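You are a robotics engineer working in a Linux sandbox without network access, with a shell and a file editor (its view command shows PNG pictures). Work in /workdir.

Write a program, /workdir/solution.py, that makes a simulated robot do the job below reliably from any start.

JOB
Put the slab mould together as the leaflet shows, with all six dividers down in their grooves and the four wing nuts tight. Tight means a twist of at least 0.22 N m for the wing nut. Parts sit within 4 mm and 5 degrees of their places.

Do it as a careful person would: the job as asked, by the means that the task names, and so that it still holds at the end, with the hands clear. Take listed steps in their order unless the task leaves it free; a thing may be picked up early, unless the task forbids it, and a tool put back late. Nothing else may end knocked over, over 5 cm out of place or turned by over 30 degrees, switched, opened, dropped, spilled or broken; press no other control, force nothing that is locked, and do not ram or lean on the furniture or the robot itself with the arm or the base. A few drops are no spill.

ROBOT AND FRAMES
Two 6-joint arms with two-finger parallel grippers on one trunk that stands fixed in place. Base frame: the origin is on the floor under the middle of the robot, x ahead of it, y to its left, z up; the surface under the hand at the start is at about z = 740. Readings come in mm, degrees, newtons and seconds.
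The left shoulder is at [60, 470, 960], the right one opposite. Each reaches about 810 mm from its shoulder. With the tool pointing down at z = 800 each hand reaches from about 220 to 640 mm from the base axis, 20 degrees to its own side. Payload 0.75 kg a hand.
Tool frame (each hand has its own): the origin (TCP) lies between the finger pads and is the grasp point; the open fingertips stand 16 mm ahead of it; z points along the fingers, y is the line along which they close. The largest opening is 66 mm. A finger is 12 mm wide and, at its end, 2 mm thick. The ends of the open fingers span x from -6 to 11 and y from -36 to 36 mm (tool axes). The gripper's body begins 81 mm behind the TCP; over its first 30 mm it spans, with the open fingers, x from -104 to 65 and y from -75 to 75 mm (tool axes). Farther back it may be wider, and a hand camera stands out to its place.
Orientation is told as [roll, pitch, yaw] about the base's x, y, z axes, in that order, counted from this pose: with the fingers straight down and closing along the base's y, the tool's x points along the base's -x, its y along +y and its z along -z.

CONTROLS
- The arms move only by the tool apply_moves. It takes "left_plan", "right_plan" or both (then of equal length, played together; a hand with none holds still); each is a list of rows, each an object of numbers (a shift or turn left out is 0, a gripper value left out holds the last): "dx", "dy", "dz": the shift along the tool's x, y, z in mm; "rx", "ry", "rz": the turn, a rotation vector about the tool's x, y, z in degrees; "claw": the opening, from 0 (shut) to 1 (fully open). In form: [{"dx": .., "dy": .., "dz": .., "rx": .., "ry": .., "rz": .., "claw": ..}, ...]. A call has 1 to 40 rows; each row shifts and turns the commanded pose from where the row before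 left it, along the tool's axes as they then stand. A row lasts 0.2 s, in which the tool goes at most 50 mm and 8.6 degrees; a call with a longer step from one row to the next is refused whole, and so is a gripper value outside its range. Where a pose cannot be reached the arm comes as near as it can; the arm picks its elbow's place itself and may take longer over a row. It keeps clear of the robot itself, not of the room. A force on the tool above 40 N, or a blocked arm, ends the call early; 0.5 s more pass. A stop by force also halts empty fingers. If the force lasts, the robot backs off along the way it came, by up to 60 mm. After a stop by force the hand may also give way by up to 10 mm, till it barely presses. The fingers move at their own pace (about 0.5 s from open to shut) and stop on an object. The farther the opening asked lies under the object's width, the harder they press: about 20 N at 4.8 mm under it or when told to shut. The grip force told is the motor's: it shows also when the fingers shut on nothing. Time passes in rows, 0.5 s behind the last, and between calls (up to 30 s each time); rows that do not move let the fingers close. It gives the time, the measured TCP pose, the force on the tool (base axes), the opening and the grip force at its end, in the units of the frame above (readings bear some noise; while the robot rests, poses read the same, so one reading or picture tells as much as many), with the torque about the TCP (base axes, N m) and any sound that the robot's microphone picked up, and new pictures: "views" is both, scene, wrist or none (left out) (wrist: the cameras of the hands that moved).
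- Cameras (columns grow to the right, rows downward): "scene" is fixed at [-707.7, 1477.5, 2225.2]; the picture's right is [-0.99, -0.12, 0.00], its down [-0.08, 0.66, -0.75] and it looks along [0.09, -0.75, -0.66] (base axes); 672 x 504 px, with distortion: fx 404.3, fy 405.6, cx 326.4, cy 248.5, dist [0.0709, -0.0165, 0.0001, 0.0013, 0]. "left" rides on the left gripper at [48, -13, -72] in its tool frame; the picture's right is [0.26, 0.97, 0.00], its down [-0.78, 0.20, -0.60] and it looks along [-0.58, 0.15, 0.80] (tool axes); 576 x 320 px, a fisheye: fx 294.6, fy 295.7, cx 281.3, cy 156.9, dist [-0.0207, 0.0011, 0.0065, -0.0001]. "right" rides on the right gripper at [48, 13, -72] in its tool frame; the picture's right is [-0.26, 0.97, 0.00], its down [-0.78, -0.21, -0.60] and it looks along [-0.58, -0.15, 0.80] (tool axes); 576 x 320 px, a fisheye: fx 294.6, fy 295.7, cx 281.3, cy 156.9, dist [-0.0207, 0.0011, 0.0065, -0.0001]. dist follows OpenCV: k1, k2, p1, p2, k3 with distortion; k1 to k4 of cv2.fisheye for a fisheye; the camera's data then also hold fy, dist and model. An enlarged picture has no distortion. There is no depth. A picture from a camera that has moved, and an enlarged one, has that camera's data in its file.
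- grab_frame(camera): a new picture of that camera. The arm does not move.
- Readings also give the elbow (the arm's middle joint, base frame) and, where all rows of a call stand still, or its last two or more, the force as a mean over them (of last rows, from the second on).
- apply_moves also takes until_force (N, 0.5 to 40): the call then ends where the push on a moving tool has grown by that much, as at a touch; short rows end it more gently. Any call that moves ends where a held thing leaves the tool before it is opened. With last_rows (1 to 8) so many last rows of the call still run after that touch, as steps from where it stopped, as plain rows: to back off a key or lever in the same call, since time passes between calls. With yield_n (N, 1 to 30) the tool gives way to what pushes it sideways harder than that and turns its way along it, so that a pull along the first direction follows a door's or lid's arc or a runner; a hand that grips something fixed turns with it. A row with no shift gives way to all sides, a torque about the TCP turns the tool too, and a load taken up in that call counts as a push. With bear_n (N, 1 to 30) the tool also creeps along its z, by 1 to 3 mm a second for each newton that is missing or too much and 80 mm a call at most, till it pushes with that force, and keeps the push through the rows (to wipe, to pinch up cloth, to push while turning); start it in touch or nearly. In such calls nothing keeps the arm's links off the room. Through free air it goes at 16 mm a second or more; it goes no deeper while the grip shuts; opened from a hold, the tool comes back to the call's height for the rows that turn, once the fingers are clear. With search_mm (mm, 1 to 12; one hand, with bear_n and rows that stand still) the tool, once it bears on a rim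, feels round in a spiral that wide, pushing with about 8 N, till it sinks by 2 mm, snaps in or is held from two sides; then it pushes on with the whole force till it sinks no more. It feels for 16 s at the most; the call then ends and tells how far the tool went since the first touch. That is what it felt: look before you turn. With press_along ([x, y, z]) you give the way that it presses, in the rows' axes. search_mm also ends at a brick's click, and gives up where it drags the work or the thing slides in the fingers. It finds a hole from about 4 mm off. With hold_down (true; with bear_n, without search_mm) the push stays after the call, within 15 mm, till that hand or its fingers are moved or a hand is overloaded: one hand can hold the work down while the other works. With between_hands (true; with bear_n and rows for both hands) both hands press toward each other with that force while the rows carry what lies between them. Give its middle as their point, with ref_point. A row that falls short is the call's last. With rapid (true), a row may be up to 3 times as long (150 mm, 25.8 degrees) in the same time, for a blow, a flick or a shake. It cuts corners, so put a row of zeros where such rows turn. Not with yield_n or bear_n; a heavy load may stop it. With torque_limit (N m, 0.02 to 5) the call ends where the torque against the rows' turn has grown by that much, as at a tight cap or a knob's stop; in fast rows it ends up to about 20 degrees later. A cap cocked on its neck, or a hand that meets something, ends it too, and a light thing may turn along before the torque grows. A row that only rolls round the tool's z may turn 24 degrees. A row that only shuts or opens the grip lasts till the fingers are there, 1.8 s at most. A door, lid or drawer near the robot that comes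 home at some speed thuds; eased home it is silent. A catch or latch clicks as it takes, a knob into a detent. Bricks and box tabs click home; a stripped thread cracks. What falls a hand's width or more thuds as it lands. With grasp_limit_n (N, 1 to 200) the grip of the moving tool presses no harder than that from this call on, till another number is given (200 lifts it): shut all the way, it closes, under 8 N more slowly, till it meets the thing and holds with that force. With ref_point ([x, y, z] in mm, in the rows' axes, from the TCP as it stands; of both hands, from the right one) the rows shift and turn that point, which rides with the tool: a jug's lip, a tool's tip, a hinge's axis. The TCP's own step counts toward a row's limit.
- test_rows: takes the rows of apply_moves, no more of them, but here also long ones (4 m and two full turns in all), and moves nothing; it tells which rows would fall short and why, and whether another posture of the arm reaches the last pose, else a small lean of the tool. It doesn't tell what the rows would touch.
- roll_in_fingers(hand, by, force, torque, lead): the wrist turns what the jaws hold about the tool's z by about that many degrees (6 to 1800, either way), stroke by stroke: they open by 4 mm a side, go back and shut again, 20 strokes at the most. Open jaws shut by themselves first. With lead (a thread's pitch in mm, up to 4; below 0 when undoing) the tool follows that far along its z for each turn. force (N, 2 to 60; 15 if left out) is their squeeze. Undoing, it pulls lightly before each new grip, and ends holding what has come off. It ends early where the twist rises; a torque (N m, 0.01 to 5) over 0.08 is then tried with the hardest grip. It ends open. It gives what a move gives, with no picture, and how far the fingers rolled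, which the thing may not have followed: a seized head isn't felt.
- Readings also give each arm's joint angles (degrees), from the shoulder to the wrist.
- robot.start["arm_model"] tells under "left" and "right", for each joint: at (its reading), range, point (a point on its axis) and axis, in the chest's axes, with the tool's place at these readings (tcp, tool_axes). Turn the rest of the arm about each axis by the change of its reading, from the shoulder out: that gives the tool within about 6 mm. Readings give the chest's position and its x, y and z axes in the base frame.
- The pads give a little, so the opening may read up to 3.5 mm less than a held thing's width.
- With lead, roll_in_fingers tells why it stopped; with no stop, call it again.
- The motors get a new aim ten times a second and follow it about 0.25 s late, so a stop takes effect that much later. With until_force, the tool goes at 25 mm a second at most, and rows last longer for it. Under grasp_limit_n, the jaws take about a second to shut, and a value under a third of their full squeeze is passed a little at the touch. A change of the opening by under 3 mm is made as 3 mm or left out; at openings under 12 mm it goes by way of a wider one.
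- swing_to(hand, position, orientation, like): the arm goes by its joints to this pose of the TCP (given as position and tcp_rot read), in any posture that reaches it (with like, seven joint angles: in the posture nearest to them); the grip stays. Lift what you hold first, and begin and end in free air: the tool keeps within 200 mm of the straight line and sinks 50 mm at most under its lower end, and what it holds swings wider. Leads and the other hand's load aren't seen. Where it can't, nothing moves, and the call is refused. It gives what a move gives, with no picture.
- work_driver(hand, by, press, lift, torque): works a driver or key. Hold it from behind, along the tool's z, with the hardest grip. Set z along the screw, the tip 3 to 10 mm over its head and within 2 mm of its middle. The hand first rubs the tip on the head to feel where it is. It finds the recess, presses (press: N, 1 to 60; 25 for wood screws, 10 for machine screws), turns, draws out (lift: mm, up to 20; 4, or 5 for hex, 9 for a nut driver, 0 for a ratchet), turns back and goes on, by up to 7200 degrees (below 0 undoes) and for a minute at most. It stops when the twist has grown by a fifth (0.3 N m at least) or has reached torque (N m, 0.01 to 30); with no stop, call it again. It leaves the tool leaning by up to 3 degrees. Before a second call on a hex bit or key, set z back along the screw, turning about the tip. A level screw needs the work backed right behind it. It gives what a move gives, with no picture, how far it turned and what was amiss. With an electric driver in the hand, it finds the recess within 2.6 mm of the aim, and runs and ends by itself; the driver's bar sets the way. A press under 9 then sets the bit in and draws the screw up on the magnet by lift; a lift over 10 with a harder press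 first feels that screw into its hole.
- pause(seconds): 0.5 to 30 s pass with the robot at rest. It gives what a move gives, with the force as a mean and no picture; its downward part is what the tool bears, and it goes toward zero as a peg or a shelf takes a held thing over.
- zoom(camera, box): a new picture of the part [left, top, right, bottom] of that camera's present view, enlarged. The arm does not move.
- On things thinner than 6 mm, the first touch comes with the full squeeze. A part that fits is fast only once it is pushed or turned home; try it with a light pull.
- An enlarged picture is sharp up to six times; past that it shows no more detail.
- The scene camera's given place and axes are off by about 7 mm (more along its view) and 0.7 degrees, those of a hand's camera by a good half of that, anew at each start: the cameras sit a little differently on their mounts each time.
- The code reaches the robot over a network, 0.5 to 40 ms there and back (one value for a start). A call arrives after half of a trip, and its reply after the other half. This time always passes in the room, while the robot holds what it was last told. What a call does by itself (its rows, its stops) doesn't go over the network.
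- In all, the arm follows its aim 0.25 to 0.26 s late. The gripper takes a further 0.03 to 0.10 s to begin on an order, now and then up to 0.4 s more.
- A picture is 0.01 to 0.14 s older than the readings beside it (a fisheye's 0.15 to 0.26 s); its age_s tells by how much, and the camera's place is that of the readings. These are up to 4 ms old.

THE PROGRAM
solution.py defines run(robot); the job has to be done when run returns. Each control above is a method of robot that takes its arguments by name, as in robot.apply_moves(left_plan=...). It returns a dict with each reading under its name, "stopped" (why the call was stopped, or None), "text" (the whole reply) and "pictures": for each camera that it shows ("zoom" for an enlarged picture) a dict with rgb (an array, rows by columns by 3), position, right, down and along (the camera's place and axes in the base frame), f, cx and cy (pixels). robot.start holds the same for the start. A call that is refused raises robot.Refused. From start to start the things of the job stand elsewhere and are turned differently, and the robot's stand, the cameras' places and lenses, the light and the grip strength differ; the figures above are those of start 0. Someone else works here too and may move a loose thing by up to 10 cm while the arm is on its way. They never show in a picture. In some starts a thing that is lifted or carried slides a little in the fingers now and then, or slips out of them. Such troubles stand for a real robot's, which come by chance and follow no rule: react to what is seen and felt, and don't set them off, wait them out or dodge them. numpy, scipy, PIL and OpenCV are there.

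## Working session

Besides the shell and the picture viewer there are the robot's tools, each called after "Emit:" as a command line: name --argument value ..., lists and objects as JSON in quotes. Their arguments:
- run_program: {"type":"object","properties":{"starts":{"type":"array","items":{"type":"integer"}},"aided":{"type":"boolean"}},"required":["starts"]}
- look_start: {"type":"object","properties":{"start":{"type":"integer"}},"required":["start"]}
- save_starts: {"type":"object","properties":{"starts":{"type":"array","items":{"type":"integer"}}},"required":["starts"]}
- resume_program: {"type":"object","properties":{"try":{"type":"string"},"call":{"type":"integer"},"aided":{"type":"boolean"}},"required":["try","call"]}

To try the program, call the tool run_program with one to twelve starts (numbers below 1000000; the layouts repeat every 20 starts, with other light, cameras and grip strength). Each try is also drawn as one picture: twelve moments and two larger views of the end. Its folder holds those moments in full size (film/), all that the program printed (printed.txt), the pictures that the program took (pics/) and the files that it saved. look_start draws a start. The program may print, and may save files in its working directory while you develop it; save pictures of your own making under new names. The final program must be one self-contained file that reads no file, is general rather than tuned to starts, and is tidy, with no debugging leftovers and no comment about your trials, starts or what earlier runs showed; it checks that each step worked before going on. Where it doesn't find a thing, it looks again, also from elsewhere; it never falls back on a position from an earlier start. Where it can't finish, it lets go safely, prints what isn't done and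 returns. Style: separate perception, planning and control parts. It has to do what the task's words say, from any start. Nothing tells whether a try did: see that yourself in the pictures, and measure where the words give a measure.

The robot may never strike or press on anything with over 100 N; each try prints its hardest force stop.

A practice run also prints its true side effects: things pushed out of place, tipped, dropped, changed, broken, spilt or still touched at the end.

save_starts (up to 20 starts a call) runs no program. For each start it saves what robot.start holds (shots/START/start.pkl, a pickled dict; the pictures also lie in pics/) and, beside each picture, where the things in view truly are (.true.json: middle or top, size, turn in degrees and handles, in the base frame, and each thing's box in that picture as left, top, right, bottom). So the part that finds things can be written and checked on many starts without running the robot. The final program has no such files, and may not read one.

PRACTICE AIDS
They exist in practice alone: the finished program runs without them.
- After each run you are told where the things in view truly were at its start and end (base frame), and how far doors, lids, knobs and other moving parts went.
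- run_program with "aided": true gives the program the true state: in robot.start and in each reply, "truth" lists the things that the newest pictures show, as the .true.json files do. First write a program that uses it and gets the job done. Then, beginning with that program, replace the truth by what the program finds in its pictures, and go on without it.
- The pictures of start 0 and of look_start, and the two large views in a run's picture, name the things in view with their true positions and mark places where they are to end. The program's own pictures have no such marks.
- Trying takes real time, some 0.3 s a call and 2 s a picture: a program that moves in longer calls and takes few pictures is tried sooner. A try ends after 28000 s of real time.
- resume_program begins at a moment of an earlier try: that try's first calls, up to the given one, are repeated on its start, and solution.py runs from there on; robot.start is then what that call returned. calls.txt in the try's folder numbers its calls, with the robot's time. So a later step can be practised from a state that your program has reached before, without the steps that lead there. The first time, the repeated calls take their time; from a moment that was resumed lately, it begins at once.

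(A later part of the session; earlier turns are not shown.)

View /workdir/runs/031_start137/film.png

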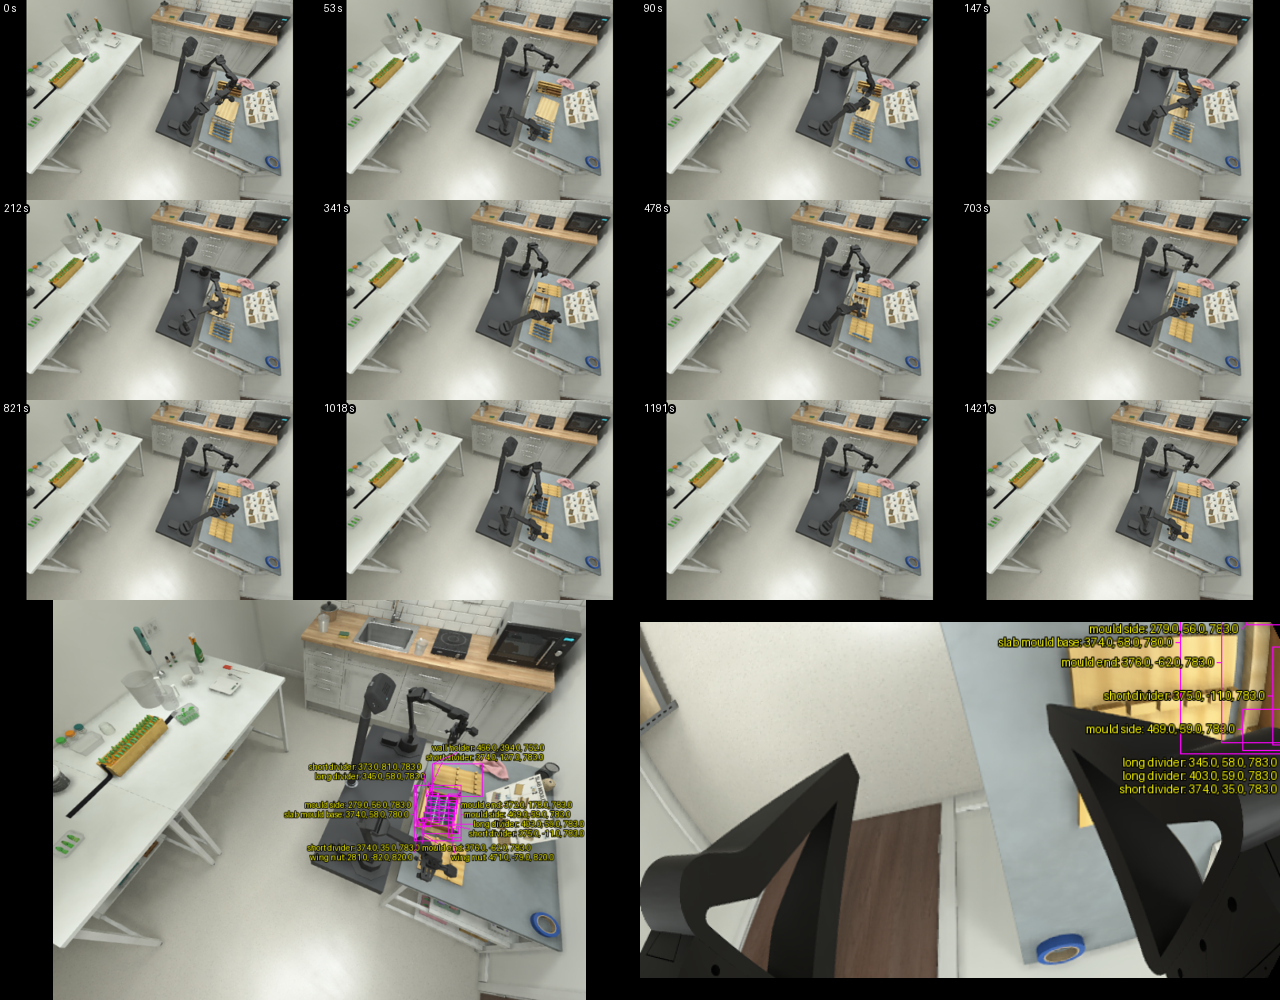

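Emit:
run_program --starts '[200,201,202,203,204,205,206,207,208,209,210,211]'

```text
start 200: the program ran to its end; ended at 1494 s after 951 calls; force stops 0; side effects: none; picture: runs/032_start200/film.png
truly, at the start (base frame, mm): slab mould base middle [455.0, 31.0, 780.0], turned -86.0 degrees; mould side middle [412.0, 411.0, 775.0], turned 3.0 degrees; mould end middle [472.0, 318.0, 775.0], turned 3.0 degrees; long divider middle [378.0, -191.0, 775.0], turned 5.0 degrees; mould side middle [414.0, 361.0, 775.0], turned 3.0 degrees; mould end middle [474.0, 274.0, 775.0], turned 3.0 degrees; long divider middle [382.0, -231.0, 775.0], turned 5.0 degrees; short divider middle [385.0, -270.0, 775.0], turned 5.0 degrees; short divider middle [389.0, -310.0, 775.0], turned 5.0 degrees; short divider middle [392.0, -350.0, 775.0], turned 5.0 degrees; short divider middle [395.0, -390.0, 775.0], turned 5.0 degrees; wing nut middle [349.0, 314.0, 762.0], turned 3.0 degrees; wing nut middle [351.0, 267.0, 762.0], turned 3.0 degrees; wing nut middle [292.0, 311.0, 762.0], turned 3.0 degrees; wing nut middle [273.0, 242.0, 758.0], turned -9.0 degrees; divider holder middle [387.0, -290.0, 752.0], turned -85.0 degrees
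truly, at the end (base frame, mm): slab mould base middle [367.0, 23.0, 780.0], turned -91.0 degrees; mould side middle [463.0, 22.0, 783.0], turned 89.0 degrees; mould end middle [371.0, 142.0, 783.0], turned 179.0 degrees; long divider middle [398.0, 23.0, 783.0], turned -91.0 degrees; mould side middle [272.0, 25.0, 783.0], turned -91.0 degrees; mould end middle [366.0, -95.0, 783.0], turned -1.0 degrees; long divider middle [340.0, 24.0, 783.0], turned -91.0 degrees; short divider middle [368.0, -46.0, 783.0], turned 179.0 degrees; short divider middle [369.0, 1.0, 783.0], turned 179.0 degrees; short divider middle [370.0, 47.0, 783.0], turned 179.0 degrees; short divider middle [370.0, 93.0, 783.0], turned 179.0 degrees; wing nut middle [274.0, 164.0, 820.0], turned 76.0 degrees; wing nut middle [460.0, -117.0, 820.0], turned -11.0 degrees; wing nut middle [270.0, -114.0, 820.0], turned 3.0 degrees; wing nut middle [464.0, 161.0, 820.0], turned 88.0 degrees; wall holder middle [415.0, 341.0, 752.0], turned -87.0 degrees
#179 end -: the end #0 has slipped out of the hand
#832 wing nut 4: the nut #3 is not where it was
#951 The mould is together and its nuts are tight.
s/032_start200 calls 951 pics 318 real 2818 cpu 117 done 19

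start 201: the program ran to its end; ended at 1801 s after 1110 calls; force stops 0; side effects: none; picture: runs/032_start201/film.png
truly, at the start (base frame, mm): slab mould base middle [544.0, 28.0, 780.0], turned 9.0 degrees; mould side middle [555.0, 453.0, 775.0], turned 1.0 degrees; mould end middle [613.0, 359.0, 775.0], turned 1.0 degrees; long divider middle [526.0, -152.0, 775.0], turned 4.0 degrees; mould side middle [557.0, 403.0, 775.0], turned 1.0 degrees; mould end middle [614.0, 315.0, 775.0], turned 1.0 degrees; long divider middle [529.0, -192.0, 775.0], turned 4.0 degrees; short divider middle [532.0, -232.0, 775.0], turned 4.0 degrees; short divider middle [535.0, -272.0, 775.0], turned 4.0 degrees; short divider middle [538.0, -312.0, 775.0], turned 4.0 degrees; short divider middle [541.0, -352.0, 775.0], turned 4.0 degrees; wing nut middle [490.0, 358.0, 762.0], turned 1.0 degrees; wing nut middle [491.0, 311.0, 762.0], turned 1.0 degrees; wing nut middle [433.0, 356.0, 762.0], turned 1.0 degrees; wing nut middle [422.0, 277.0, 750.0], turned -118.0 degrees; divider holder middle [533.0, -252.0, 752.0], turned -86.0 degrees
truly, at the end (base frame, mm): slab mould base middle [413.0, 33.0, 780.0], turned 90.0 degrees; mould side middle [508.0, 33.0, 783.0], turned 90.0 degrees; mould end middle [414.0, 152.0, 783.0], turned -180.0 degrees; long divider middle [385.0, 32.0, 783.0], turned 90.0 degrees; mould side middle [318.0, 32.0, 783.0], turned -90.0 degrees; mould end middle [414.0, -86.0, 783.0], turned 0.0 degrees; long divider middle [443.0, 32.0, 783.0], turned 90.0 degrees; short divider middle [414.0, -37.0, 783.0], turned -179.0 degrees; short divider middle [414.0, 10.0, 783.0], turned 0.0 degrees; short divider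 middle [414.0, 55.0, 783.0], turned -180.0 degrees; short divider middle [414.0, 101.0, 783.0], turned -180.0 degrees; wing nut middle [317.0, 171.0, 820.0], turned 77.0 degrees; wing nut middle [508.0, -106.0, 820.0], turned -31.0 degrees; wing nut middle [507.0, 172.0, 820.0], turned 90.0 degrees; wing nut middle [318.0, -107.0, 820.0], turned -176.0 degrees; wall holder middle [563.0, 385.0, 752.0], turned -88.0 degrees
#109 placing the base: the right hand can't reach far enough
#116 placing the base: the base is not where it was
#305 long 0: the base is not where it was
#563 wing nut 1: the nut #0 is not where it was
#1110 The mould is together and its nuts are tight.
s/032_start201 calls 1110 pics 355 real 3458 cpu 123 done 19

start 202: the program ran to its end; ended at 1674 s after 1074 calls; force stops 0; side effects: none; picture: runs/032_start202/film.png
truly, at the start (base frame, mm): slab mould base middle [491.0, 84.0, 780.0], turned -90.0 degrees; mould side middle [476.0, 453.0, 775.0], turned -12.0 degrees; mould end middle [510.0, 348.0, 775.0], turned -12.0 degrees; long divider middle [435.0, -150.0, 775.0], turned 8.0 degrees; mould side middle [466.0, 404.0, 775.0], turned -12.0 degrees; mould end middle [502.0, 305.0, 775.0], turned -12.0 degrees; long divider middle [440.0, -190.0, 775.0], turned 8.0 degrees; short divider middle [446.0, -230.0, 775.0], turned 8.0 degrees; short divider middle [451.0, -269.0, 775.0], turned 8.0 degrees; short divider middle [456.0, -309.0, 775.0], turned 8.0 degrees; short divider middle [462.0, -349.0, 775.0], turned 8.0 degrees; wing nut middle [390.0, 375.0, 762.0], turned -12.0 degrees; wing nut middle [381.0, 329.0, 762.0], turned -12.0 degrees; wing nut middle [320.0, 378.0, 758.0], turned -83.0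 degrees; wing nut middle [311.0, 311.0, 750.0], turned 98.0 degrees; divider holder middle [448.0, -249.0, 752.0], turned -82.0 degrees
truly, at the end (base frame, mm): slab mould base middle [369.0, 58.0, 780.0], turned -89.0 degrees; mould side middle [465.0, 61.0, 783.0], turned 92.0 degrees; mould end middle [367.0, 177.0, 783.0], turned -178.0 degrees; long divider middle [400.0, 59.0, 783.0], turned -88.0 degrees; mould side middle [275.0, 55.0, 783.0], turned -88.0 degrees; mould end middle [374.0, -62.0, 783.0], turned 2.0 degrees; long divider middle [342.0, 57.0, 783.0], turned -89.0 degrees; short divider middle [372.0, -11.0, 783.0], turned -178.0 degrees; short divider middle [371.0, 35.0, 783.0], turned 2.0 degrees; short divider middle [370.0, 81.0, 783.0], turned -178.0 degrees; short divider middle [369.0, 128.0, 783.0], turned -178.0 degrees; wing nut middle [468.0, -79.0, 820.0], turned -7.0 degrees; wing nut middle [271.0, 194.0, 820.0], turned 79.0 degrees; wing nut middle [461.0, 199.0, 820.0], turned -106.0 degrees; wing nut middle [278.0, -83.0, 820.0], turned -171.0 degrees; wall holder middle [462.0, 385.0, 752.0], turned -102.0 degrees
#1074 The mould is together and its nuts are tight.
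s/032_start202 calls 1074 pics 336 real 3104 cpu 121 done 19

start 203: the program ran to its end; ended at 1671 s after 1085 calls; force stops 0; side effects: none; picture: runs/032_start203/film.png
truly, at the start (base frame, mm): slab mould base middle [465.0, 113.0, 780.0], turned -91.0 degrees; mould side middle [414.0, 487.0, 775.0], turned -5.0 degrees; mould end middle [461.0, 387.0, 775.0], turned -5.0 degrees; long divider middle [412.0, -98.0, 775.0], turned -3.0 degrees; mould side middle [410.0, 437.0, 775.0], turned -5.0 degrees; mould end middle [457.0, 343.0, 775.0], turned -5.0 degrees; long divider middle [410.0, -138.0, 775.0], turned -3.0 degrees; short divider middle [407.0, -178.0, 775.0], turned -3.0 degrees; short divider middle [405.0, -218.0, 775.0], turned -3.0 degrees; short divider middle [403.0, -258.0, 775.0], turned -3.0 degrees; short divider middle [400.0, -298.0, 775.0], turned -3.0 degrees; wing nut middle [338.0, 399.0, 762.0], turned -5.0 degrees; wing nut middle [328.0, 345.0, 758.0], turned -105.0 degrees; wing nut middle [282.0, 403.0, 762.0], turned -5.0 degrees; wing nut middle [269.0, 325.0, 750.0], turned 87.0 degrees; divider holder middle [406.0, -198.0, 752.0], turned -93.0 degrees
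truly, at the end (base frame, mm): slab mould base middle [379.0, 94.0, 780.0], turned -96.0 degrees; mould side middle [285.0, 103.0, 783.0], turned -96.0 degrees; mould end middle [393.0, 213.0, 783.0], turned 175.0 degrees; long divider middle [409.0, 91.0, 783.0], turned 84.0 degrees; mould side middle [475.0, 85.0, 783.0], turned 84.0 degrees; mould end middle [368.0, -25.0, 783.0], turned -5.0 degrees; long divider middle [352.0, 97.0, 783.0], turned -96.0 degrees; short divider middle [373.0, 26.0, 783.0], turned 175.0 degrees; short divider middle [379.0, 72.0, 783.0], turned -5.0 degrees; short divider middle [383.0, 117.0, 783.0], turned -5.0 degrees; short divider middle [388.0, 163.0, 783.0], turned -5.0 degrees; wing nut middle [298.0, 241.0, 820.0], turned 71.0 degrees; wing nut middle [460.0, -54.0, 820.0], turned 162.0 degrees; wing nut middle [271.0, -35.0, 820.0], turned 29.0 degrees; wing nut middle [487.0, 223.0, 820.0], turned -85.0 degrees; wall holder middle [409.0, 417.0, 752.0], turned -94.0 degrees
#163 side +: the side #3 has slipped out of the hand
#1085 The mould is together and its nuts are tight.
s/032_start203 calls 1085 pics 355 real 3069 cpu 135 done 19

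start 204: the program ran to its end; ended at 1766 s after 1074 calls; force stops 0; side effects: none; picture: runs/032_start204/film.png
truly, at the start (base frame, mm): slab mould base middle [543.0, 157.0, 780.0], turned -89.0 degrees; mould side middle [518.0, 555.0, 775.0], turned -11.0 degrees; mould end middle [553.0, 450.0, 775.0], turned -11.0 degrees; long divider middle [512.0, -52.0, 775.0], turned -1.0 degrees; mould side middle [508.0, 506.0, 775.0], turned -11.0 degrees; mould end middle [545.0, 407.0, 775.0], turned -11.0 degrees; long divider middle [512.0, -92.0, 775.0], turned -1.0 degrees; short divider middle [511.0, -132.0, 775.0], turned -1.0 degrees; short divider middle [510.0, -172.0, 775.0], turned -1.0 degrees; short divider middle [509.0, -212.0, 775.0], turned -1.0 degrees; short divider middle [508.0, -252.0, 775.0], turned -1.0 degrees; wing nut middle [516.0, 380.0, 751.0], turned 174.0 degrees; wing nut middle [424.0, 430.0, 762.0], turned -11.0 degrees; wing nut middle [416.0, 478.0, 758.0], turned 138.0 degrees; wing nut middle [360.0, 466.0, 758.0], turned -122.0 degrees; divider holder middle [510.0, -152.0, 752.0], turned -91.0 degrees
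truly, at the end (base frame, mm): slab mould base middle [366.0, 218.0, 780.0], turned -90.0 degrees; mould side middle [272.0, 218.0, 783.0], turned -90.0 degrees; mould end middle [366.0, 337.0, 783.0], turned -180.0 degrees; long divider middle [396.0, 219.0, 783.0], turned 90.0 degrees; mould side middle [461.0, 219.0, 783.0], turned 90.0 degrees; mould end middle [368.0, 99.0, 783.0], turned 0.0 degrees; long divider middle [338.0, 218.0, 783.0], turned 90.0 degrees; short divider middle [368.0, 149.0, 783.0], turned -180.0 degrees; short divider middle [368.0, 195.0, 783.0], turned -180.0 degrees; short divider middle [367.0, 241.0, 783.0], turned -180.0 degrees; short divider middle [367.0, 287.0, 783.0], turned -180.0 degrees; wing nut middle [272.0, 78.0, 820.0], turned -133.0 degrees; wing nut middle [462.0, 80.0, 820.0], turned 89.0 degrees; wing nut middle [270.0, 356.0, 820.0], turned -86.0 degrees; wing nut middle [460.0, 358.0, 820.0], turned 108.0 degrees; wall holder middle [504.0, 484.0, 752.0], turned -101.0 degrees
#861 wing nut 3: the nut #2 is not where it was
#1074 The mould is together and its nuts are tight.
s/032_start204 calls 1074 pics 349 real 3126 cpu 135 done 19

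start 205: the program ran to its end; ended at 1665 s after 1021 calls; force stops 0; side effects: none; picture: runs/032_start205/film.png
truly, at the start (base frame, mm): slab mould base middle [537.0, 194.0, 780.0], turned -92.0 degrees; mould side middle [480.0, 560.0, 775.0], turned 9.0 degrees; mould end middle [550.0, 474.0, 775.0], turned 9.0 degrees; long divider middle [512.0, -43.0, 775.0], turned 8.0 degrees; mould side middle [488.0, 511.0, 775.0], turned 9.0 degrees; mould end middle [557.0, 431.0, 775.0], turned 9.0 degrees; long divider middle [518.0, -83.0, 775.0], turned 8.0 degrees; short divider middle [524.0, -122.0, 775.0], turned 8.0 degrees; short divider middle [530.0, -162.0, 775.0], turned 8.0 degrees; short divider middle [536.0, -201.0, 775.0], turned 8.0 degrees; short divider middle [541.0, -241.0, 775.0], turned 8.0 degrees; wing nut middle [428.0, 456.0, 762.0], turned 9.0 degrees; wing nut middle [436.0, 410.0, 762.0], turned 9.0 degrees; wing nut middle [361.0, 446.0, 758.0], turned -14.0 degrees; wing nut middle [380.0, 401.0, 762.0], turned 9.0 degrees; divider holder middle [527.0, -142.0, 752.0], turned -82.0 degrees
truly, at the end (base frame, mm): slab mould base middle [365.0, 191.0, 780.0], turned -92.0 degrees; mould side middle [460.0, 188.0, 783.0], turned 88.0 degrees; mould end middle [369.0, 310.0, 783.0], turned 179.0 degrees; long divider middle [395.0, 190.0, 783.0], turned 88.0 degrees; mould side middle [270.0, 193.0, 783.0], turned -92.0 degrees; mould end middle [363.0, 71.0, 783.0], turned -2.0 degrees; long divider middle [337.0, 191.0, 783.0], turned 88.0 degrees; short divider middle [364.0, 121.0, 783.0], turned 179.0 degrees; short divider middle [365.0, 167.0, 783.0], turned 179.0 degrees; short divider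 middle [367.0, 213.0, 783.0], turned 179.0 degrees; short divider middle [368.0, 259.0, 783.0], turned 179.0 degrees; wing nut middle [266.0, 54.0, 820.0], turned 43.0 degrees; wing nut middle [456.0, 49.0, 820.0], turned 77.0 degrees; wing nut middle [274.0, 332.0, 820.0], turned -84.0 degrees; wing nut middle [464.0, 327.0, 820.0], turned 90.0 degrees; wall holder middle [503.0, 493.0, 752.0], turned -80.0 degrees
#530 standing the nuts up: the left hand did not get hold of the nut #1
#594 wing nut 1: the nut #0 is not where it was
#814 wing nut 3: the nut #2 is not where it was
#912 wing nut 4: the nut #3 is not where it was
#1021 The mould is together and its nuts are tight.
s/032_start205 calls 1021 pics 340 real 3023 cpu 125 done 19

start 206: the program ran to its end; ended at 1595 s after 1008 calls; force stops 0; side effects: none; picture: runs/032_start206/film.png
truly, at the start (base frame, mm): slab mould base middle [433.0, 139.0, 780.0], turned -88.0 degrees; mould side middle [413.0, 504.0, 775.0], turned -1.0 degrees; mould end middle [466.0, 407.0, 775.0], turned -1.0 degrees; long divider middle [452.0, -97.0, 775.0], turned -11.0 degrees; mould side middle [412.0, 454.0, 775.0], turned -1.0 degrees; mould end middle [465.0, 363.0, 775.0], turned -1.0 degrees; long divider middle [444.0, -136.0, 775.0], turned -11.0 degrees; short divider middle [437.0, -176.0, 775.0], turned -11.0 degrees; short divider middle [429.0, -215.0, 775.0], turned -11.0 degrees; short divider middle [422.0, -254.0, 775.0], turned -11.0 degrees; short divider middle [414.0, -293.0, 775.0], turned -11.0 degrees; wing nut middle [343.0, 412.0, 762.0], turned -1.0 degrees; wing nut middle [342.0, 365.0, 762.0], turned -1.0 degrees; wing nut middle [286.0, 413.0, 762.0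], turned -1.0 degrees; wing nut middle [280.0, 345.0, 758.0], turned 170.0 degrees; divider holder middle [433.0, -195.0, 752.0], turned -101.0 degrees
truly, at the end (base frame, mm): slab mould base middle [408.0, 116.0, 780.0], turned -111.0 degrees; mould side middle [320.0, 150.0, 783.0], turned -111.0 degrees; mould end middle [453.0, 227.0, 783.0], turned 159.0 degrees; long divider middle [437.0, 105.0, 783.0], turned 69.0 degrees; mould side middle [498.0, 82.0, 783.0], turned 69.0 degrees; mould end middle [366.0, 4.0, 783.0], turned -21.0 degrees; long divider middle [383.0, 126.0, 783.0], turned 69.0 degrees; short divider middle [385.0, 51.0, 783.0], turned 159.0 degrees; short divider middle [402.0, 94.0, 783.0], turned -21.0 degrees; short divider middle [418.0, 137.0, 783.0], turned -21.0 degrees; short divider middle [434.0, 180.0, 783.0], turned 159.0 degrees; wing nut middle [270.0, 20.0, 820.0], turned 41.0 degrees; wing nut middle [447.0, -48.0, 820.0], turned -27.0 degrees; wing nut middle [546.0, 212.0, 820.0], turned 90.0 degrees; wing nut middle [369.0, 279.0, 820.0], turned -103.0 degrees; wall holder middle [411.0, 434.0, 752.0], turned -91.0 degrees
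#282 short 0: the short #2 has slipped out of the hand
#460 short 3: the short #5 has slipped out of the hand
#1008 The mould is together and its nuts are tight.
s/032_start206 calls 1008 pics 335 real 2868 cpu 125 done 19

start 207: the program ran to its end; ended at 1526 s after 973 calls; force stops 0; side effects: none; picture: runs/032_start207/film.png
truly, at the start (base frame, mm): slab mould base middle [521.0, 41.0, 780.0], turned -92.0 degrees; mould side middle [522.0, 397.0, 775.0], turned 1.0 degrees; mould end middle [578.0, 302.0, 775.0], turned 1.0 degrees; long divider middle [489.0, -191.0, 775.0], turned -8.0 degrees; mould side middle [522.0, 347.0, 775.0], turned 1.0 degrees; mould end middle [578.0, 258.0, 775.0], turned 1.0 degrees; long divider middle [484.0, -231.0, 775.0], turned -8.0 degrees; short divider middle [478.0, -271.0, 775.0], turned -8.0 degrees; short divider middle [473.0, -310.0, 775.0], turned -8.0 degrees; short divider middle [468.0, -350.0, 775.0], turned -8.0 degrees; short divider middle [462.0, -390.0, 775.0], turned -8.0 degrees; wing nut middle [455.0, 302.0, 762.0], turned 1.0 degrees; wing nut middle [455.0, 255.0, 762.0], turned 1.0 degrees; wing nut middle [398.0, 302.0, 762.0], turned 1.0 degrees; wing nut middle [359.0, 229.0, 750.0], turned 6.0 degrees; wall holder middle [523.0, 327.0, 752.0], turned -89.0 degrees
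truly, at the end (base frame, mm): slab mould base middle [414.0, 27.0, 780.0], turned -89.0 degrees; mould side middle [510.0, 28.0, 783.0], turned 91.0 degrees; mould end middle [413.0, 146.0, 783.0], turned -179.0 degrees; long divider middle [386.0, 26.0, 783.0], turned -89.0 degrees; mould side middle [319.0, 25.0, 783.0], turned -89.0 degrees; mould end middle [417.0, -91.0, 783.0], turned 1.0 degrees; long divider middle [444.0, 27.0, 783.0], turned -89.0 degrees; short divider middle [416.0, -42.0, 783.0], turned -179.0 degrees; short divider middle [416.0, 4.0, 783.0], turned 1.0 degrees; short divider middle [415.0, 50.0, 783.0], turned -179.0 degrees; short divider middle [414.0, 95.0, 783.0], turned -179.0 degrees; wing nut middle [316.0, 164.0, 820.0], turned 83.0 degrees; wing nut middle [512.0, -110.0, 820.0], turned -28.0 degrees; wing nut middle [322.0, -114.0, 820.0], turned 7.0 degrees; wing nut middle [506.0, 168.0, 820.0], turned -86.0 degrees; divider holder middle [476.0, -289.0, 752.0], turned -98.0 degrees
#973 The mould is together and its nuts are tight.
s/032_start207 calls 973 pics 311 real 2835 cpu 111 done 19

start 208: the program ran to its end; ended at 1794 s after 1131 calls; force stops 0; side effects: none; picture: runs/032_start208/film.png
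truly, at the start (base frame, mm): slab mould base middle [465.0, 55.0, 780.0], turned -93.0 degrees; mould side middle [460.0, 440.0, 775.0], turned 0.0 degrees; mould end middle [515.0, 344.0, 775.0], turned 0.0 degrees; long divider middle [459.0, -151.0, 775.0], turned -2.0 degrees; mould side middle [460.0, 390.0, 775.0], turned 0.0 degrees; mould end middle [515.0, 300.0, 775.0], turned 0.0 degrees; long divider middle [458.0, -191.0, 775.0], turned -2.0 degrees; short divider middle [457.0, -231.0, 775.0], turned -2.0 degrees; short divider middle [456.0, -271.0, 775.0], turned -2.0 degrees; short divider middle [455.0, -311.0, 775.0], turned -2.0 degrees; short divider middle [454.0, -351.0, 775.0], turned -2.0 degrees; wing nut middle [357.0, 342.0, 758.0], turned 105.0 degrees; wing nut middle [392.0, 299.0, 762.0], turned 0.0 degrees; wing nut middle [341.0, 266.0, 751.0], turned 178.0 degrees; wing nut middle [295.0, 356.0, 750.0], turned -7.0 degrees; divider holder middle [456.0, -251.0, 752.0], turned -92.0 degrees
truly, at the end (base frame, mm): slab mould base middle [358.0, 51.0, 780.0], turned -91.0 degrees; mould side middle [454.0, 50.0, 783.0], turned 89.0 degrees; mould end middle [362.0, 171.0, 783.0], turned 179.0 degrees; long divider middle [331.0, 52.0, 783.0], turned -91.0 degrees; mould side middle [263.0, 53.0, 783.0], turned -91.0 degrees; mould end middle [358.0, -67.0, 783.0], turned -1.0 degrees; long divider middle [388.0, 51.0, 783.0], turned -91.0 degrees; short divider middle [359.0, -17.0, 783.0], turned 179.0 degrees; short divider middle [359.0, 29.0, 783.0], turned -1.0 degrees; short divider middle [360.0, 74.0, 783.0], turned 179.0 degrees; short divider middle [361.0, 121.0, 783.0], turned 179.0 degrees; wing nut middle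 [261.0, -86.0, 820.0], turned 7.0 degrees; wing nut middle [451.0, -89.0, 820.0], turned -20.0 degrees; wing nut middle [455.0, 189.0, 820.0], turned -156.0 degrees; wing nut middle [265.0, 192.0, 820.0], turned -107.0 degrees; wall holder middle [461.0, 369.0, 752.0], turned -90.0 degrees
#1131 The mould is together and its nuts are tight.
s/032_start208 calls 1131 pics 366 real 3489 cpu 132 done 19

start 209: the program ran to its end; ended at 1684 s after 1273 calls; force stops 0; side effects: none; picture: runs/032_start209/film.png
truly, at the start (base frame, mm): slab mould base middle [473.0, 72.0, 780.0], turned -83.0 degrees; mould side middle [429.0, 466.0, 775.0], turned 0.0 degrees; mould end middle [484.0, 370.0, 775.0], turned 0.0 degrees; long divider middle [472.0, -152.0, 775.0], turned 0.0 degrees; mould side middle [429.0, 416.0, 775.0], turned 0.0 degrees; mould end middle [484.0, 326.0, 775.0], turned 0.0 degrees; long divider middle [472.0, -192.0, 775.0], turned 0.0 degrees; short divider middle [472.0, -232.0, 775.0], turned 0.0 degrees; short divider middle [472.0, -272.0, 775.0], turned 0.0 degrees; short divider middle [472.0, -312.0, 775.0], turned 0.0 degrees; short divider middle [472.0, -352.0, 775.0], turned 0.0 degrees; wing nut middle [361.0, 372.0, 762.0], turned 0.0 degrees; wing nut middle [361.0, 325.0, 762.0], turned 0.0 degrees; wing nut middle [304.0, 372.0, 762.0], turned 0.0 degrees; wing nut middle [304.0, 325.0, 762.0], turned 0.0 degrees; divider holder middle [472.0, -252.0, 752.0], turned -90.0 degrees
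truly, at the end (base frame, mm): slab mould base middle [371.0, 57.0, 780.0], turned -90.0 degrees; mould side middle [467.0, 57.0, 783.0], turned 90.0 degrees; mould end middle [373.0, 176.0, 783.0], turned 180.0 degrees; long divider middle [343.0, 59.0, 783.0], turned -90.0 degrees; mould side middle [277.0, 58.0, 783.0], turned -90.0 degrees; mould end middle [373.0, -62.0, 783.0], turned 0.0 degrees; long divider middle [402.0, 57.0, 783.0], turned -90.0 degrees; short divider middle [372.0, -11.0, 783.0], turned 180.0 degrees; short divider middle [372.0, 35.0, 783.0], turned 180.0 degrees; short divider middle [479.0, -200.0, 766.0], turned 180.0 degrees; short divider middle [472.0, -353.0, 775.0], turned 0.0 degrees; wing nut middle [361.0, 372.0, 762.0], turned 0.0 degrees; wing nut middle [361.0, 325.0, 762.0], turned 0.0 degrees; wing nut middle [304.0, 372.0, 762.0], turned 0.0 degrees; wing nut middle [304.0, 325.0, 762.0], turned 0.0 degrees; wall holder middle [429.0, 396.0, 752.0], turned -90.0 degrees
#343 short 0: the short #2 has slipped out of the hand
#469 short 2: a place is out of the right hand's reach
#653 short 2: the short #4 does not go in
#782 short 2: the short #4 does not go in
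#906 short 2: the short #4 does not go in
#1082 short 2: the short #4 does not go in
#1264 short 2: the short #4 does not go in
#1273 Not done: short 2, short 3, wing nut 1, wing nut 2, wing nut 3, wing nut 4
s/032_start209 calls 1273 pics 562 real 4294 cpu 205 done 11

start 210: the program ran to its end; ended at 1651 s after 1044 calls; force stops 0; side effects: none; picture: runs/032_start210/film.png
truly, at the start (base frame, mm): slab mould base middle [503.0, 84.0, 780.0], turned -92.0 degrees; mould side middle [432.0, 447.0, 775.0], turned 6.0 degrees; mould end middle [496.0, 358.0, 775.0], turned 6.0 degrees; long divider middle [501.0, -139.0, 775.0], turned -6.0 degrees; mould side middle [437.0, 398.0, 775.0], turned 6.0 degrees; mould end middle [501.0, 314.0, 775.0], turned 6.0 degrees; long divider middle [497.0, -179.0, 775.0], turned -6.0 degrees; short divider middle [493.0, -219.0, 775.0], turned -6.0 degrees; short divider middle [489.0, -259.0, 775.0], turned -6.0 degrees; short divider middle [485.0, -299.0, 775.0], turned -6.0 degrees; short divider middle [481.0, -338.0, 775.0], turned -6.0 degrees; wing nut middle [374.0, 347.0, 762.0], turned 6.0 degrees; wing nut middle [375.0, 288.0, 758.0], turned 125.0 degrees; wing nut middle [317.0, 341.0, 762.0], turned 6.0 degrees; wing nut middle [322.0, 294.0, 762.0], turned 6.0 degrees; wall holder middle [439.0, 378.0, 752.0], turned -84.0 degrees
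truly, at the end (base frame, mm): slab mould base middle [381.0, 71.0, 780.0], turned -93.0 degrees; mould side middle [477.0, 66.0, 783.0], turned 87.0 degrees; mould end middle [389.0, 191.0, 783.0], turned 177.0 degrees; long divider middle [412.0, 70.0, 783.0], turned 87.0 degrees; mould side middle [286.0, 77.0, 783.0], turned -93.0 degrees; mould end middle [375.0, -48.0, 783.0], turned -3.0 degrees; long divider middle [354.0, 73.0, 783.0], turned 87.0 degrees; short divider middle [379.0, 3.0, 783.0], turned 177.0 degrees; short divider middle [382.0, 49.0, 783.0], turned -3.0 degrees; short divider middle [384.0, 94.0, 783.0], turned 177.0 degrees; short divider middle [386.0, 140.0, 783.0], turned 177.0 degrees; wing nut middle [468.0, -73.0, 820.0], turned -23.0 degrees; wing nut middle [294.0, 215.0, 820.0], turned -102.0 degrees; wing nut middle [279.0, -63.0, 820.0], turned -8.0 degrees; wing nut middle [484.0, 204.0, 820.0], turned -85.0 degrees; wall holder middle [440.0, 377.0, 752.0], turned -84.0 degrees
#260 long 1: the base is not where it was
#450 short 3: the short #5 has slipped out of the hand
#478 short 3: the right hand did not get hold of the short #5
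#1044 The mould is together and its nuts are tight.
s/032_start210 calls 1044 pics 345 real 3053 cpu 124 done 19

start 211: the program ran to its end; ended at 1586 s after 978 calls; force stops 0; side effects: none; picture: runs/032_start211/film.png
truly, at the start (base frame, mm): slab mould base middle [476.0, 212.0, 780.0], turned -88.0 degrees; mould side middle [460.0, 590.0, 775.0], turned 0.0 degrees; mould end middle [515.0, 494.0, 775.0], turned 0.0 degrees; long divider middle [462.0, 5.0, 775.0], turned 1.0 degrees; mould side middle [460.0, 540.0, 775.0], turned 0.0 degrees; mould end middle [515.0, 450.0, 775.0], turned 0.0 degrees; long divider middle [463.0, -35.0, 775.0], turned 1.0 degrees; short divider middle [463.0, -75.0, 775.0], turned 1.0 degrees; short divider middle [464.0, -115.0, 775.0], turned 1.0 degrees; short divider middle [465.0, -155.0, 775.0], turned 1.0 degrees; short divider middle [465.0, -195.0, 775.0], turned 1.0 degrees; wing nut middle [392.0, 496.0, 762.0], turned 0.0 degrees; wing nut middle [392.0, 449.0, 762.0], turned 0.0 degrees; wing nut middle [308.0, 474.0, 758.0], turned 88.0 degrees; wing nut middle [342.0, 415.0, 749.0], turned 148.0 degrees; divider holder middle [464.0, -95.0, 752.0], turned -89.0 degrees
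truly, at the end (base frame, mm): slab mould base middle [365.0, 232.0, 780.0], turned -88.0 degrees; mould side middle [269.0, 230.0, 783.0], turned -88.0 degrees; mould end middle [362.0, 351.0, 783.0], turned -178.0 degrees; long divider middle [395.0, 234.0, 783.0], turned 92.0 degrees; mould side middle [460.0, 235.0, 783.0], turned 92.0 degrees; mould end middle [369.0, 113.0, 783.0], turned 2.0 degrees; long divider middle [337.0, 232.0, 783.0], turned 92.0 degrees; short divider middle [367.0, 163.0, 783.0], turned -178.0 degrees; short divider middle [366.0, 210.0, 783.0], turned -178.0 degrees; short divider middle [365.0, 255.0, 783.0], turned -178.0 degrees; short divider middle [363.0, 302.0, 783.0], turned -178.0 degrees; wing nut middle [273.0, 91.0, 820.0], turned 69.0 degrees; wing nut middle [463.0, 96.0, 820.0], turned 71.0 degrees; wing nut middle [456.0, 374.0, 820.0], turned 97.0 degrees; wing nut middle [266.0, 369.0, 820.0], turned -93.0 degrees; wall holder middle [460.0, 520.0, 752.0], turned -90.0 degrees
#573 wing nut 1: the nut #0 is not where it was
#978 The mould is together and its nuts are tight.
s/032_start211 calls 978 pics 315 real 2902 cpu 117 done 19
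```

```bash
cd /workdir; grep -v "   fit" runs/032_start209/trace.txt | awk -F'[# ]' '$2>=325 && $2<=665' | cut -c1-175 | head -120
```

```text
#325 check ends [-1.  -0.3  0.4 -1.  -0.1 -0.5] lag [-0.4  1.1  3.1] pad [-0.5  0.  27.1] lean -8.2 gap 3.3  -90.6
#325 lowered True
#331 released long #0 [-1.3 -0.4  0.  -1.3 -0.2  0. ]
#331 CHECKPOINT  ['long 1'] t 458.7
#331 == carry short #2 right [ 0.  0. 26.] faces [ 0.  0. -1.] short #2 [ 469.7 -233.6  775. ] yaw 0 pitch -0 roll -0 tilt 0 
#342 clasp right short #2 gap 3.3
#343 !! apply_moves: ['stopped in row 7 (right hand): the held thing left the tool; the commanded pose is now the measured one']
#343 PRINT short 0: the short #2 has slipped out of the hand
#343 CHECKPOINT trouble ['long 1'] t 475.1
#344 search plate short #2 [ 469.7 -234.   806.6] yaw 0 pitch -0 roll -0 tilt 0 
#351 found plate short #2 [ 471.8 -233.5  776.8] yaw 0 pitch 2 roll 2 tilt 3 
#360 inspected True short #2 [ 470.7 -233.8  774.9] yaw 0 pitch 0 roll 1 tilt 1 
#360 == carry short #2 right [ 0.  0. 26.] faces [ 0.  0. -1.] short #2 [ 470.7 -233.8  774.9] yaw 0 pitch 0 roll 1 tilt 1 
#367 clasp right short #2 gap 3.3
#374 check ends [-2.8 -0.8 76.  -2.8 -2.1 76.1] lag [0. 0. 0.] pad [ 1.7  0.2 25.5] lean 0.0 gap 3.3  179.2
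#377 check ends [-1.5  0.2 56.2 -1.5  0.8 55.9] lag [0. 0. 0.] pad [ 1.5  0.2 25.7] lean 0.1 gap 3.3  179.9
#379 peck 0 [ 0.1  0.1 54.5  0.1  0.6 54. ]
#382 check ends [-0.5 -0.5 43.9 -0.5 -1.1 43.2] lag [0.2 1.4 2.4] pad [ 1.6  0.2 25.3] lean -0.0 gap 3.3  179.6
#386 check ends [-1.7 -0.4 24.7 -1.7 -0.9 25.1] lag [1.7 1.6 9.1] pad [ 1.6  0.1 25.3] lean -0.2 gap 3.3  179.6
#390 check ends [-1.8 -0.5 24.8 -1.8 -1.1 25.1] lag [ 1.5  0.9 13.8] pad [ 1.5  0.1 25.2] lean -1.0 gap 3.3  179.6
#394 check ends [-1.6 -0.5 24.8 -1.6 -1.  25.2] lag [ 1.4  1.1 13.8] pad [ 1.5  0.1 25.3] lean -1.5 gap 3.3  179.6
#395 lowered False
#399 check ends [ 0.2 -1.4 57.5  0.2 -0.5 58.5] lag [0. 0. 0.] pad [ 1.7  0.1 25.5] lean -1.9 gap 3.3  -179.9
#401 peck 1 [ 0.3  1.1 54.1  0.3  0.1 54.4]
#404 check ends [-0.7 -0.2 42.7 -0.7  0.1 40.9] lag [-0.7 -0.  -1. ] pad [ 1.6  0.1 25.6] lean -1.5 gap 3.3  180.0
#409 check ends [ 1.9  0.8 -0.1  1.9  0.9  0.6] lag [-1.3  0.3  3.6] pad [ 1.3  0.1 25.6] lean -1.6 gap 3.3  179.8
#409 lowered True
#415 released short #2 [1.7 0.3 0.  1.7 0.2 0. ]
#415 CHECKPOINT  ['short 0'] t 571.0
#415 == carry short #3 right [ 0.  0. 26.] faces [-0.14  0.   -0.99] short #3 [ 469.8 -274.   775. ] yaw 0 pitch -0 roll -0 tilt 0 
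#422 clasp right short #3 gap 3.3
#427 check ends [-3.5  0.2 70.2 -3.5  0.1 71.1] lag [0. 0. 0.] pad [ 0.3  0.1 27. ] lean -7.8 gap 3.3  179.7
#430 check ends [-2.7  1.  53.4 -2.7  0.1 53.9] lag [0. 0. 0.] pad [-0.2  0.1 26.8] lean -7.9 gap 3.3  179.4
#432 peck 0 [-1.2  0.  55.6 -1.2  0.2 54.2]
#435 check ends [-1.1 -0.9 49.4 -1.1 -0.3 47.5] lag [-0.8  0.2  5.3] pad [ 0.4  0.1 26.8] lean -7.6 gap 3.3  179.9
#439 check ends [-0.2 -2.2 63.2 -0.2 -1.6 62.8] lag [0. 0. 0.] pad [-0.   0.1 26.8] lean -8.0 gap 3.3  179.9
#440 peck 1 [-0.4  0.9 55.  -0.4  0.4 54.8]
#443 check ends [ 0.2  0.2 40.5  0.2  0.1 40. ] lag [-1.4 -0.  -2.1] pad [ 0.3  0.1 26.7] lean -7.9 gap 3.3  179.8
#448 check ends [ 1.3 -0.1 -0.1  1.3  0.2  1.3] lag [-1.4  0.5  3.2] pad [ 0.1  0.1 26.5] lean -8.6 gap 3.3  179.9
#448 lowered True
#454 released short #3 [ 1.2  0.2 -0.   1.2  0.5  0. ]
#454 CHECKPOINT  ['short 1'] t 625.6
#454 == carry short #4 right [-12.   0.  26.] faces [-0.41  0.   -0.91] short #4 [ 469.6 -314.7  775. ] yaw 0 pitch -0 roll -0 tilt 0 
#465 clasp right short #4 gap 3.3
#469 PRINT short 2: a place is out of the right hand's reach
#469 CHECKPOINT trouble ['short 1'] t 646.8
#470 pass short #4 held [-27.   0.  54.] faces [-0.41 -0.01 -0.91] to [-74.   0.  26.] faces [ 0.64 -0.   -0.77] [300. -52. 850.]
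#488 clasp left short #4 gap 3.3
#490 pass short #4 held [-73.   0.  25.] faces [ 0.64  0.   -0.77] to [ 0.  0. 26.] faces [-0.41  0.   -0.91] [300. -41. 850.]
#505 clasp right short #4 gap 3.3
#512 check ends [-6.8  3.8 73.4 -6.8  4.9 73.2] lag [0. 0. 0.] pad [ 5.8 -0.  25.3] lean -23.5 gap 3.3  -179.8
#515 check ends [-2.7 -0.7 54.5 -2.7 -0.2 53.3] lag [0. 0. 0.] pad [ 6.2  0.  25.2] lean -23.4 gap 3.3  180.0
#518 peck 0 [ 1.  -0.6 60.1  1.  -0.2 60.7]
#521 check ends [-3.5 -1.  50.3 -3.8 -0.8 39.2] lag [0.8 0.1 0.4] pad [ 6.5  0.  25.1] lean -20.2 gap 3.3  179.9
#521 sweep
#524 check ends [-2.2  1.6 49.6 -4.4  1.9 21.9] lag [-2.  -1.6 -4.1] pad [ 9.2  0.  25. ] lean -14.5 gap 3.3  179.9
#524 sweep
#527 check ends [-1.9 -0.6 49.5 -5.3 -0.7 15.2] lag [0.7 1.2 2. ] pad [10.9  0.  24.7] lean -12.6 gap 3.3  179.7
#531 check ends [-7.6  3.6 56.7 -7.6  2.9 55.8] lag [0. 0. 0.] pad [19.7  0.2 23.9] lean -12.0 gap 3.3  179.5
#534 peck 1 [-1.3 -1.4 56.5 -1.3 -1.5 55.9]
#537 check ends [ 1.  -0.2 43.9  0.9 -0.3 48.7] lag [-1.4 -1.4  2.9] pad [19.2 -0.1 24.9] lean -13.5 gap 3.3  179.7
#537 sweep
#540 check ends [ 2.1 -0.6 38.7  1.7 -1.8 49.7] lag [-1.5  0.7  5.1] pad [19.1 -0.1 25. ] lean -15.6 gap 3.3  179.7
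#540 sweep
#543 check ends [ 2.3 -0.8 35.4  1.7 -0.5 49.2] lag [-1.7  0.6  5.5] pad [19.  -0.2 25.3] lean -16.5 gap 3.3  -179.7
#547 check ends [ 1.2 -0.3 54.7  1.1 -0.  56.9] lag [0. 0. 0.] pad [19.5 -0.2 25.1] lean -17.1 gap 3.3  -179.7
#550 peck 2 [-0.7 -3.1 58.5 -0.7 -2.7 57.6]
#553 check ends [-0.5  0.5 40.1 -0.6 -1.2 41.9] lag [-0.   0.  -2.3] pad [19.7 -0.2 24.9] lean -17.6 gap 3.3  179.3
#558 check ends [ 0.7 -0.5 14.8  0.7 -1.1 19.8] lag [ 0.4  1.9 19. ] pad [18.9 -0.2 24.8] lean -19.6 gap 3.3  179.6
#562 check ends [ 0.6 -0.3 14.8  0.5 -0.9 19.6] lag [-0.2  0.7 14.6] pad [18.7 -0.1 24.9] lean -21.0 gap 3.3  179.6
#566 check ends [ 0.3  0.7 14.6  0.2  0.1 21. ] lag [-0.2 -0.7 14.4] pad [19.1 -0.1 24.9] lean -23.1 gap 3.3  179.6
#567 lowered False
#571 check ends [-0.4  1.5 46.5 -0.5  1.7 52.8] lag [0. 0. 0.] pad [20.5 -0.2 25.3] lean -25.2 gap 3.3  179.9
#573 peck 3 [ 0.  -0.6 55.4  0.   0.1 55.2]
#576 check ends [-2.6 -2.6 51.2 -2.7 -1.7 47.4] lag [2.  1.4 6.6] pad [18.1 -0.1 25.1] lean -24.4 gap 3.3  -179.8
#580 check ends [-0.1 -2.7 63.  -0.1 -1.8 62.3] lag [0. 0. 0.] pad [18.5 -0.2 25.3] lean -24.5 gap 3.3  -179.8
#581 peck 4 [-0.4  0.  55.5 -0.4 -0.1 55.1]
#584 check ends [ 0.  -0.3 41.   0.  -0.7 42.4] lag [ 0.2  2.  -0.1] pad [18.6 -0.2 25.3] lean -24.8 gap 3.3  179.8
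#588 check ends [-0.3 -0.3 20.2 -0.3 -0.7 20.7] lag [-0.   0.7  6.4] pad [18.5 -0.2 25.3] lean -25.0 gap 3.3  179.8
#592 check ends [-0.6 -0.5 20.  -0.6 -0.8 20.6] lag [ 0.6  1.2 13.6] pad [18.7 -0.2 25.4] lean -25.7 gap 3.3  179.7
#596 check ends [-1.  -0.2 19.2 -1.  -1.  20.5] lag [ 0.6  1.5 13.5] pad [19.1 -0.2 25.3] lean -26.4 gap 3.3  179.4
#597 lowered False
#601 check ends [-0.3 -0.8 56.  -0.3 -0.6 56.9] lag [0. 0. 0.] pad [18.7 -0.2 25.2] lean -26.9 gap 3.3  179.8
#601 peck 5 [-0.3 -0.8 56.  -0.3 -0.6 56.9]
#604 check ends [-1.9 -0.6 46.2 -1.9 -1.1 45.7] lag [ 1.3 -0.3  3.9] pad [18.8 -0.3 25.7] lean -26.7 gap 3.3  179.5
#604 sweep
#607 check ends [ 0.2  0.5 43.8  0.2 -0.4 44.4] lag [-0.3 -0.2  4.9] pad [19.  -0.3 25.3] lean -27.1 gap 3.3  179.3
#611 check ends [-0.2 -0.4 24.8 -0.2 -0.6 22.2] lag [-0.   0.7  6.9] pad [18.6 -0.3 25.5] lean -26.7 gap 3.3  179.6
#615 check ends [-0.8 -0.3 21.3 -0.8 -0.5 21.1] lag [ 0.8  0.2 11.3] pad [18.3 -0.2 25.5] lean -26.9 gap 3.3  179.6
#619 check ends [-1.9  0.2 20.9 -1.9 -1.  22.2] lag [ 1.2  0.6 13.9] pad [19.  -0.3 25.5] lean -27.5 gap 3.3  179.3
#620 lowered False
#624 check ends [-0.2 -0.2 57.2 -0.2  0.3 56.5] lag [0. 0. 0.] pad [18.7 -0.3 25.3] lean -27.4 gap 3.3  179.8
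#624 peck 6 [-0.2 -0.2 57.2 -0.2  0.3 56.5]
#627 check ends [-0.9 -0.7 47.3 -1.  -4.9 50.9] lag [1.4 2.2 7.2] pad [18.6 -0.3 25.3] lean -28.8 gap 3.3  178.3
#631 check ends [ 0.8 -1.1 55.   0.8 -0.6 56. ] lag [0. 0. 0.] pad [18.4 -0.3 25. ] lean -28.8 gap 3.3  179.8
#631 peck 7 [ 0.8 -1.1 55.   0.8 -0.6 56. ]
#634 check ends [-2.5 -3.5 49.  -2.6  0.5 44.2] lag [1.4 2.  4.4] pad [18.9 -0.3 25.3] lean -28.0 gap 3.3  -178.7
#634 sweep
#637 check ends [-1.9 -0.3 46.1 -2.   0.3 39.9] lag [1.7 0.4 2.8] pad [18.8 -0.3 25.5] lean -27.8 gap 3.3  179.9
#637 sweep
#640 check ends [-0.7  0.2 42.3 -0.8  0.5 34.5] lag [ 0.6 -0.4  1.8] pad [18.6 -0.3 25.5] lean -27.6 gap 3.3  179.8
#643 check ends [-1.9 -0.1 32.9 -2.  -0.9 30.2] lag [1.3 0.2 6.5] pad [18.7 -0.3 25.5] lean -27.4 gap 3.3  179.5
#647 check ends [-1.7 -0.3 26.5 -1.7 -0.6 24.6] lag [1.4 0.2 7.6] pad [18.4 -0.3 25.5] lean -27.2 gap 3.3  179.6
#651 check ends [-1.5 -0.4 23.3 -1.5 -0.6 21.4] lag [ 1.2  0.2 10.2] pad [18.2 -0.3 25.4] lean -27.2 gap 3.3  179.7
#652 lowered False
#653 PRINT short 2: the short #4 does not go in
#653 CHECKPOINT trouble ['short 1'] t 915.5
#657 check ends [-1.6 -0.9 76.5 -1.6  0.4 77.2] lag [0. 0. 0.] pad [18.1 -0.2 25.2] lean -27.7 gap 3.3  -179.8
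#660 check ends [ 1.   1.7 56.8  1.   1.1 57.9] lag [0. 0. 0.] pad [18.5 -0.2 25.1] lean -27.9 gap 3.3  179.5
#662 peck 0 [ 0.6  0.1 55.   0.6  0.2 54.5]
#665 check ends [-1.9 -0.3 46.5 -2.  -0.8 41.3] lag [0.8 0.3 1.4] pad [18.7 -0.2 25.2] lean -26.3 gap 3.3  179.6
#665 sweep
```

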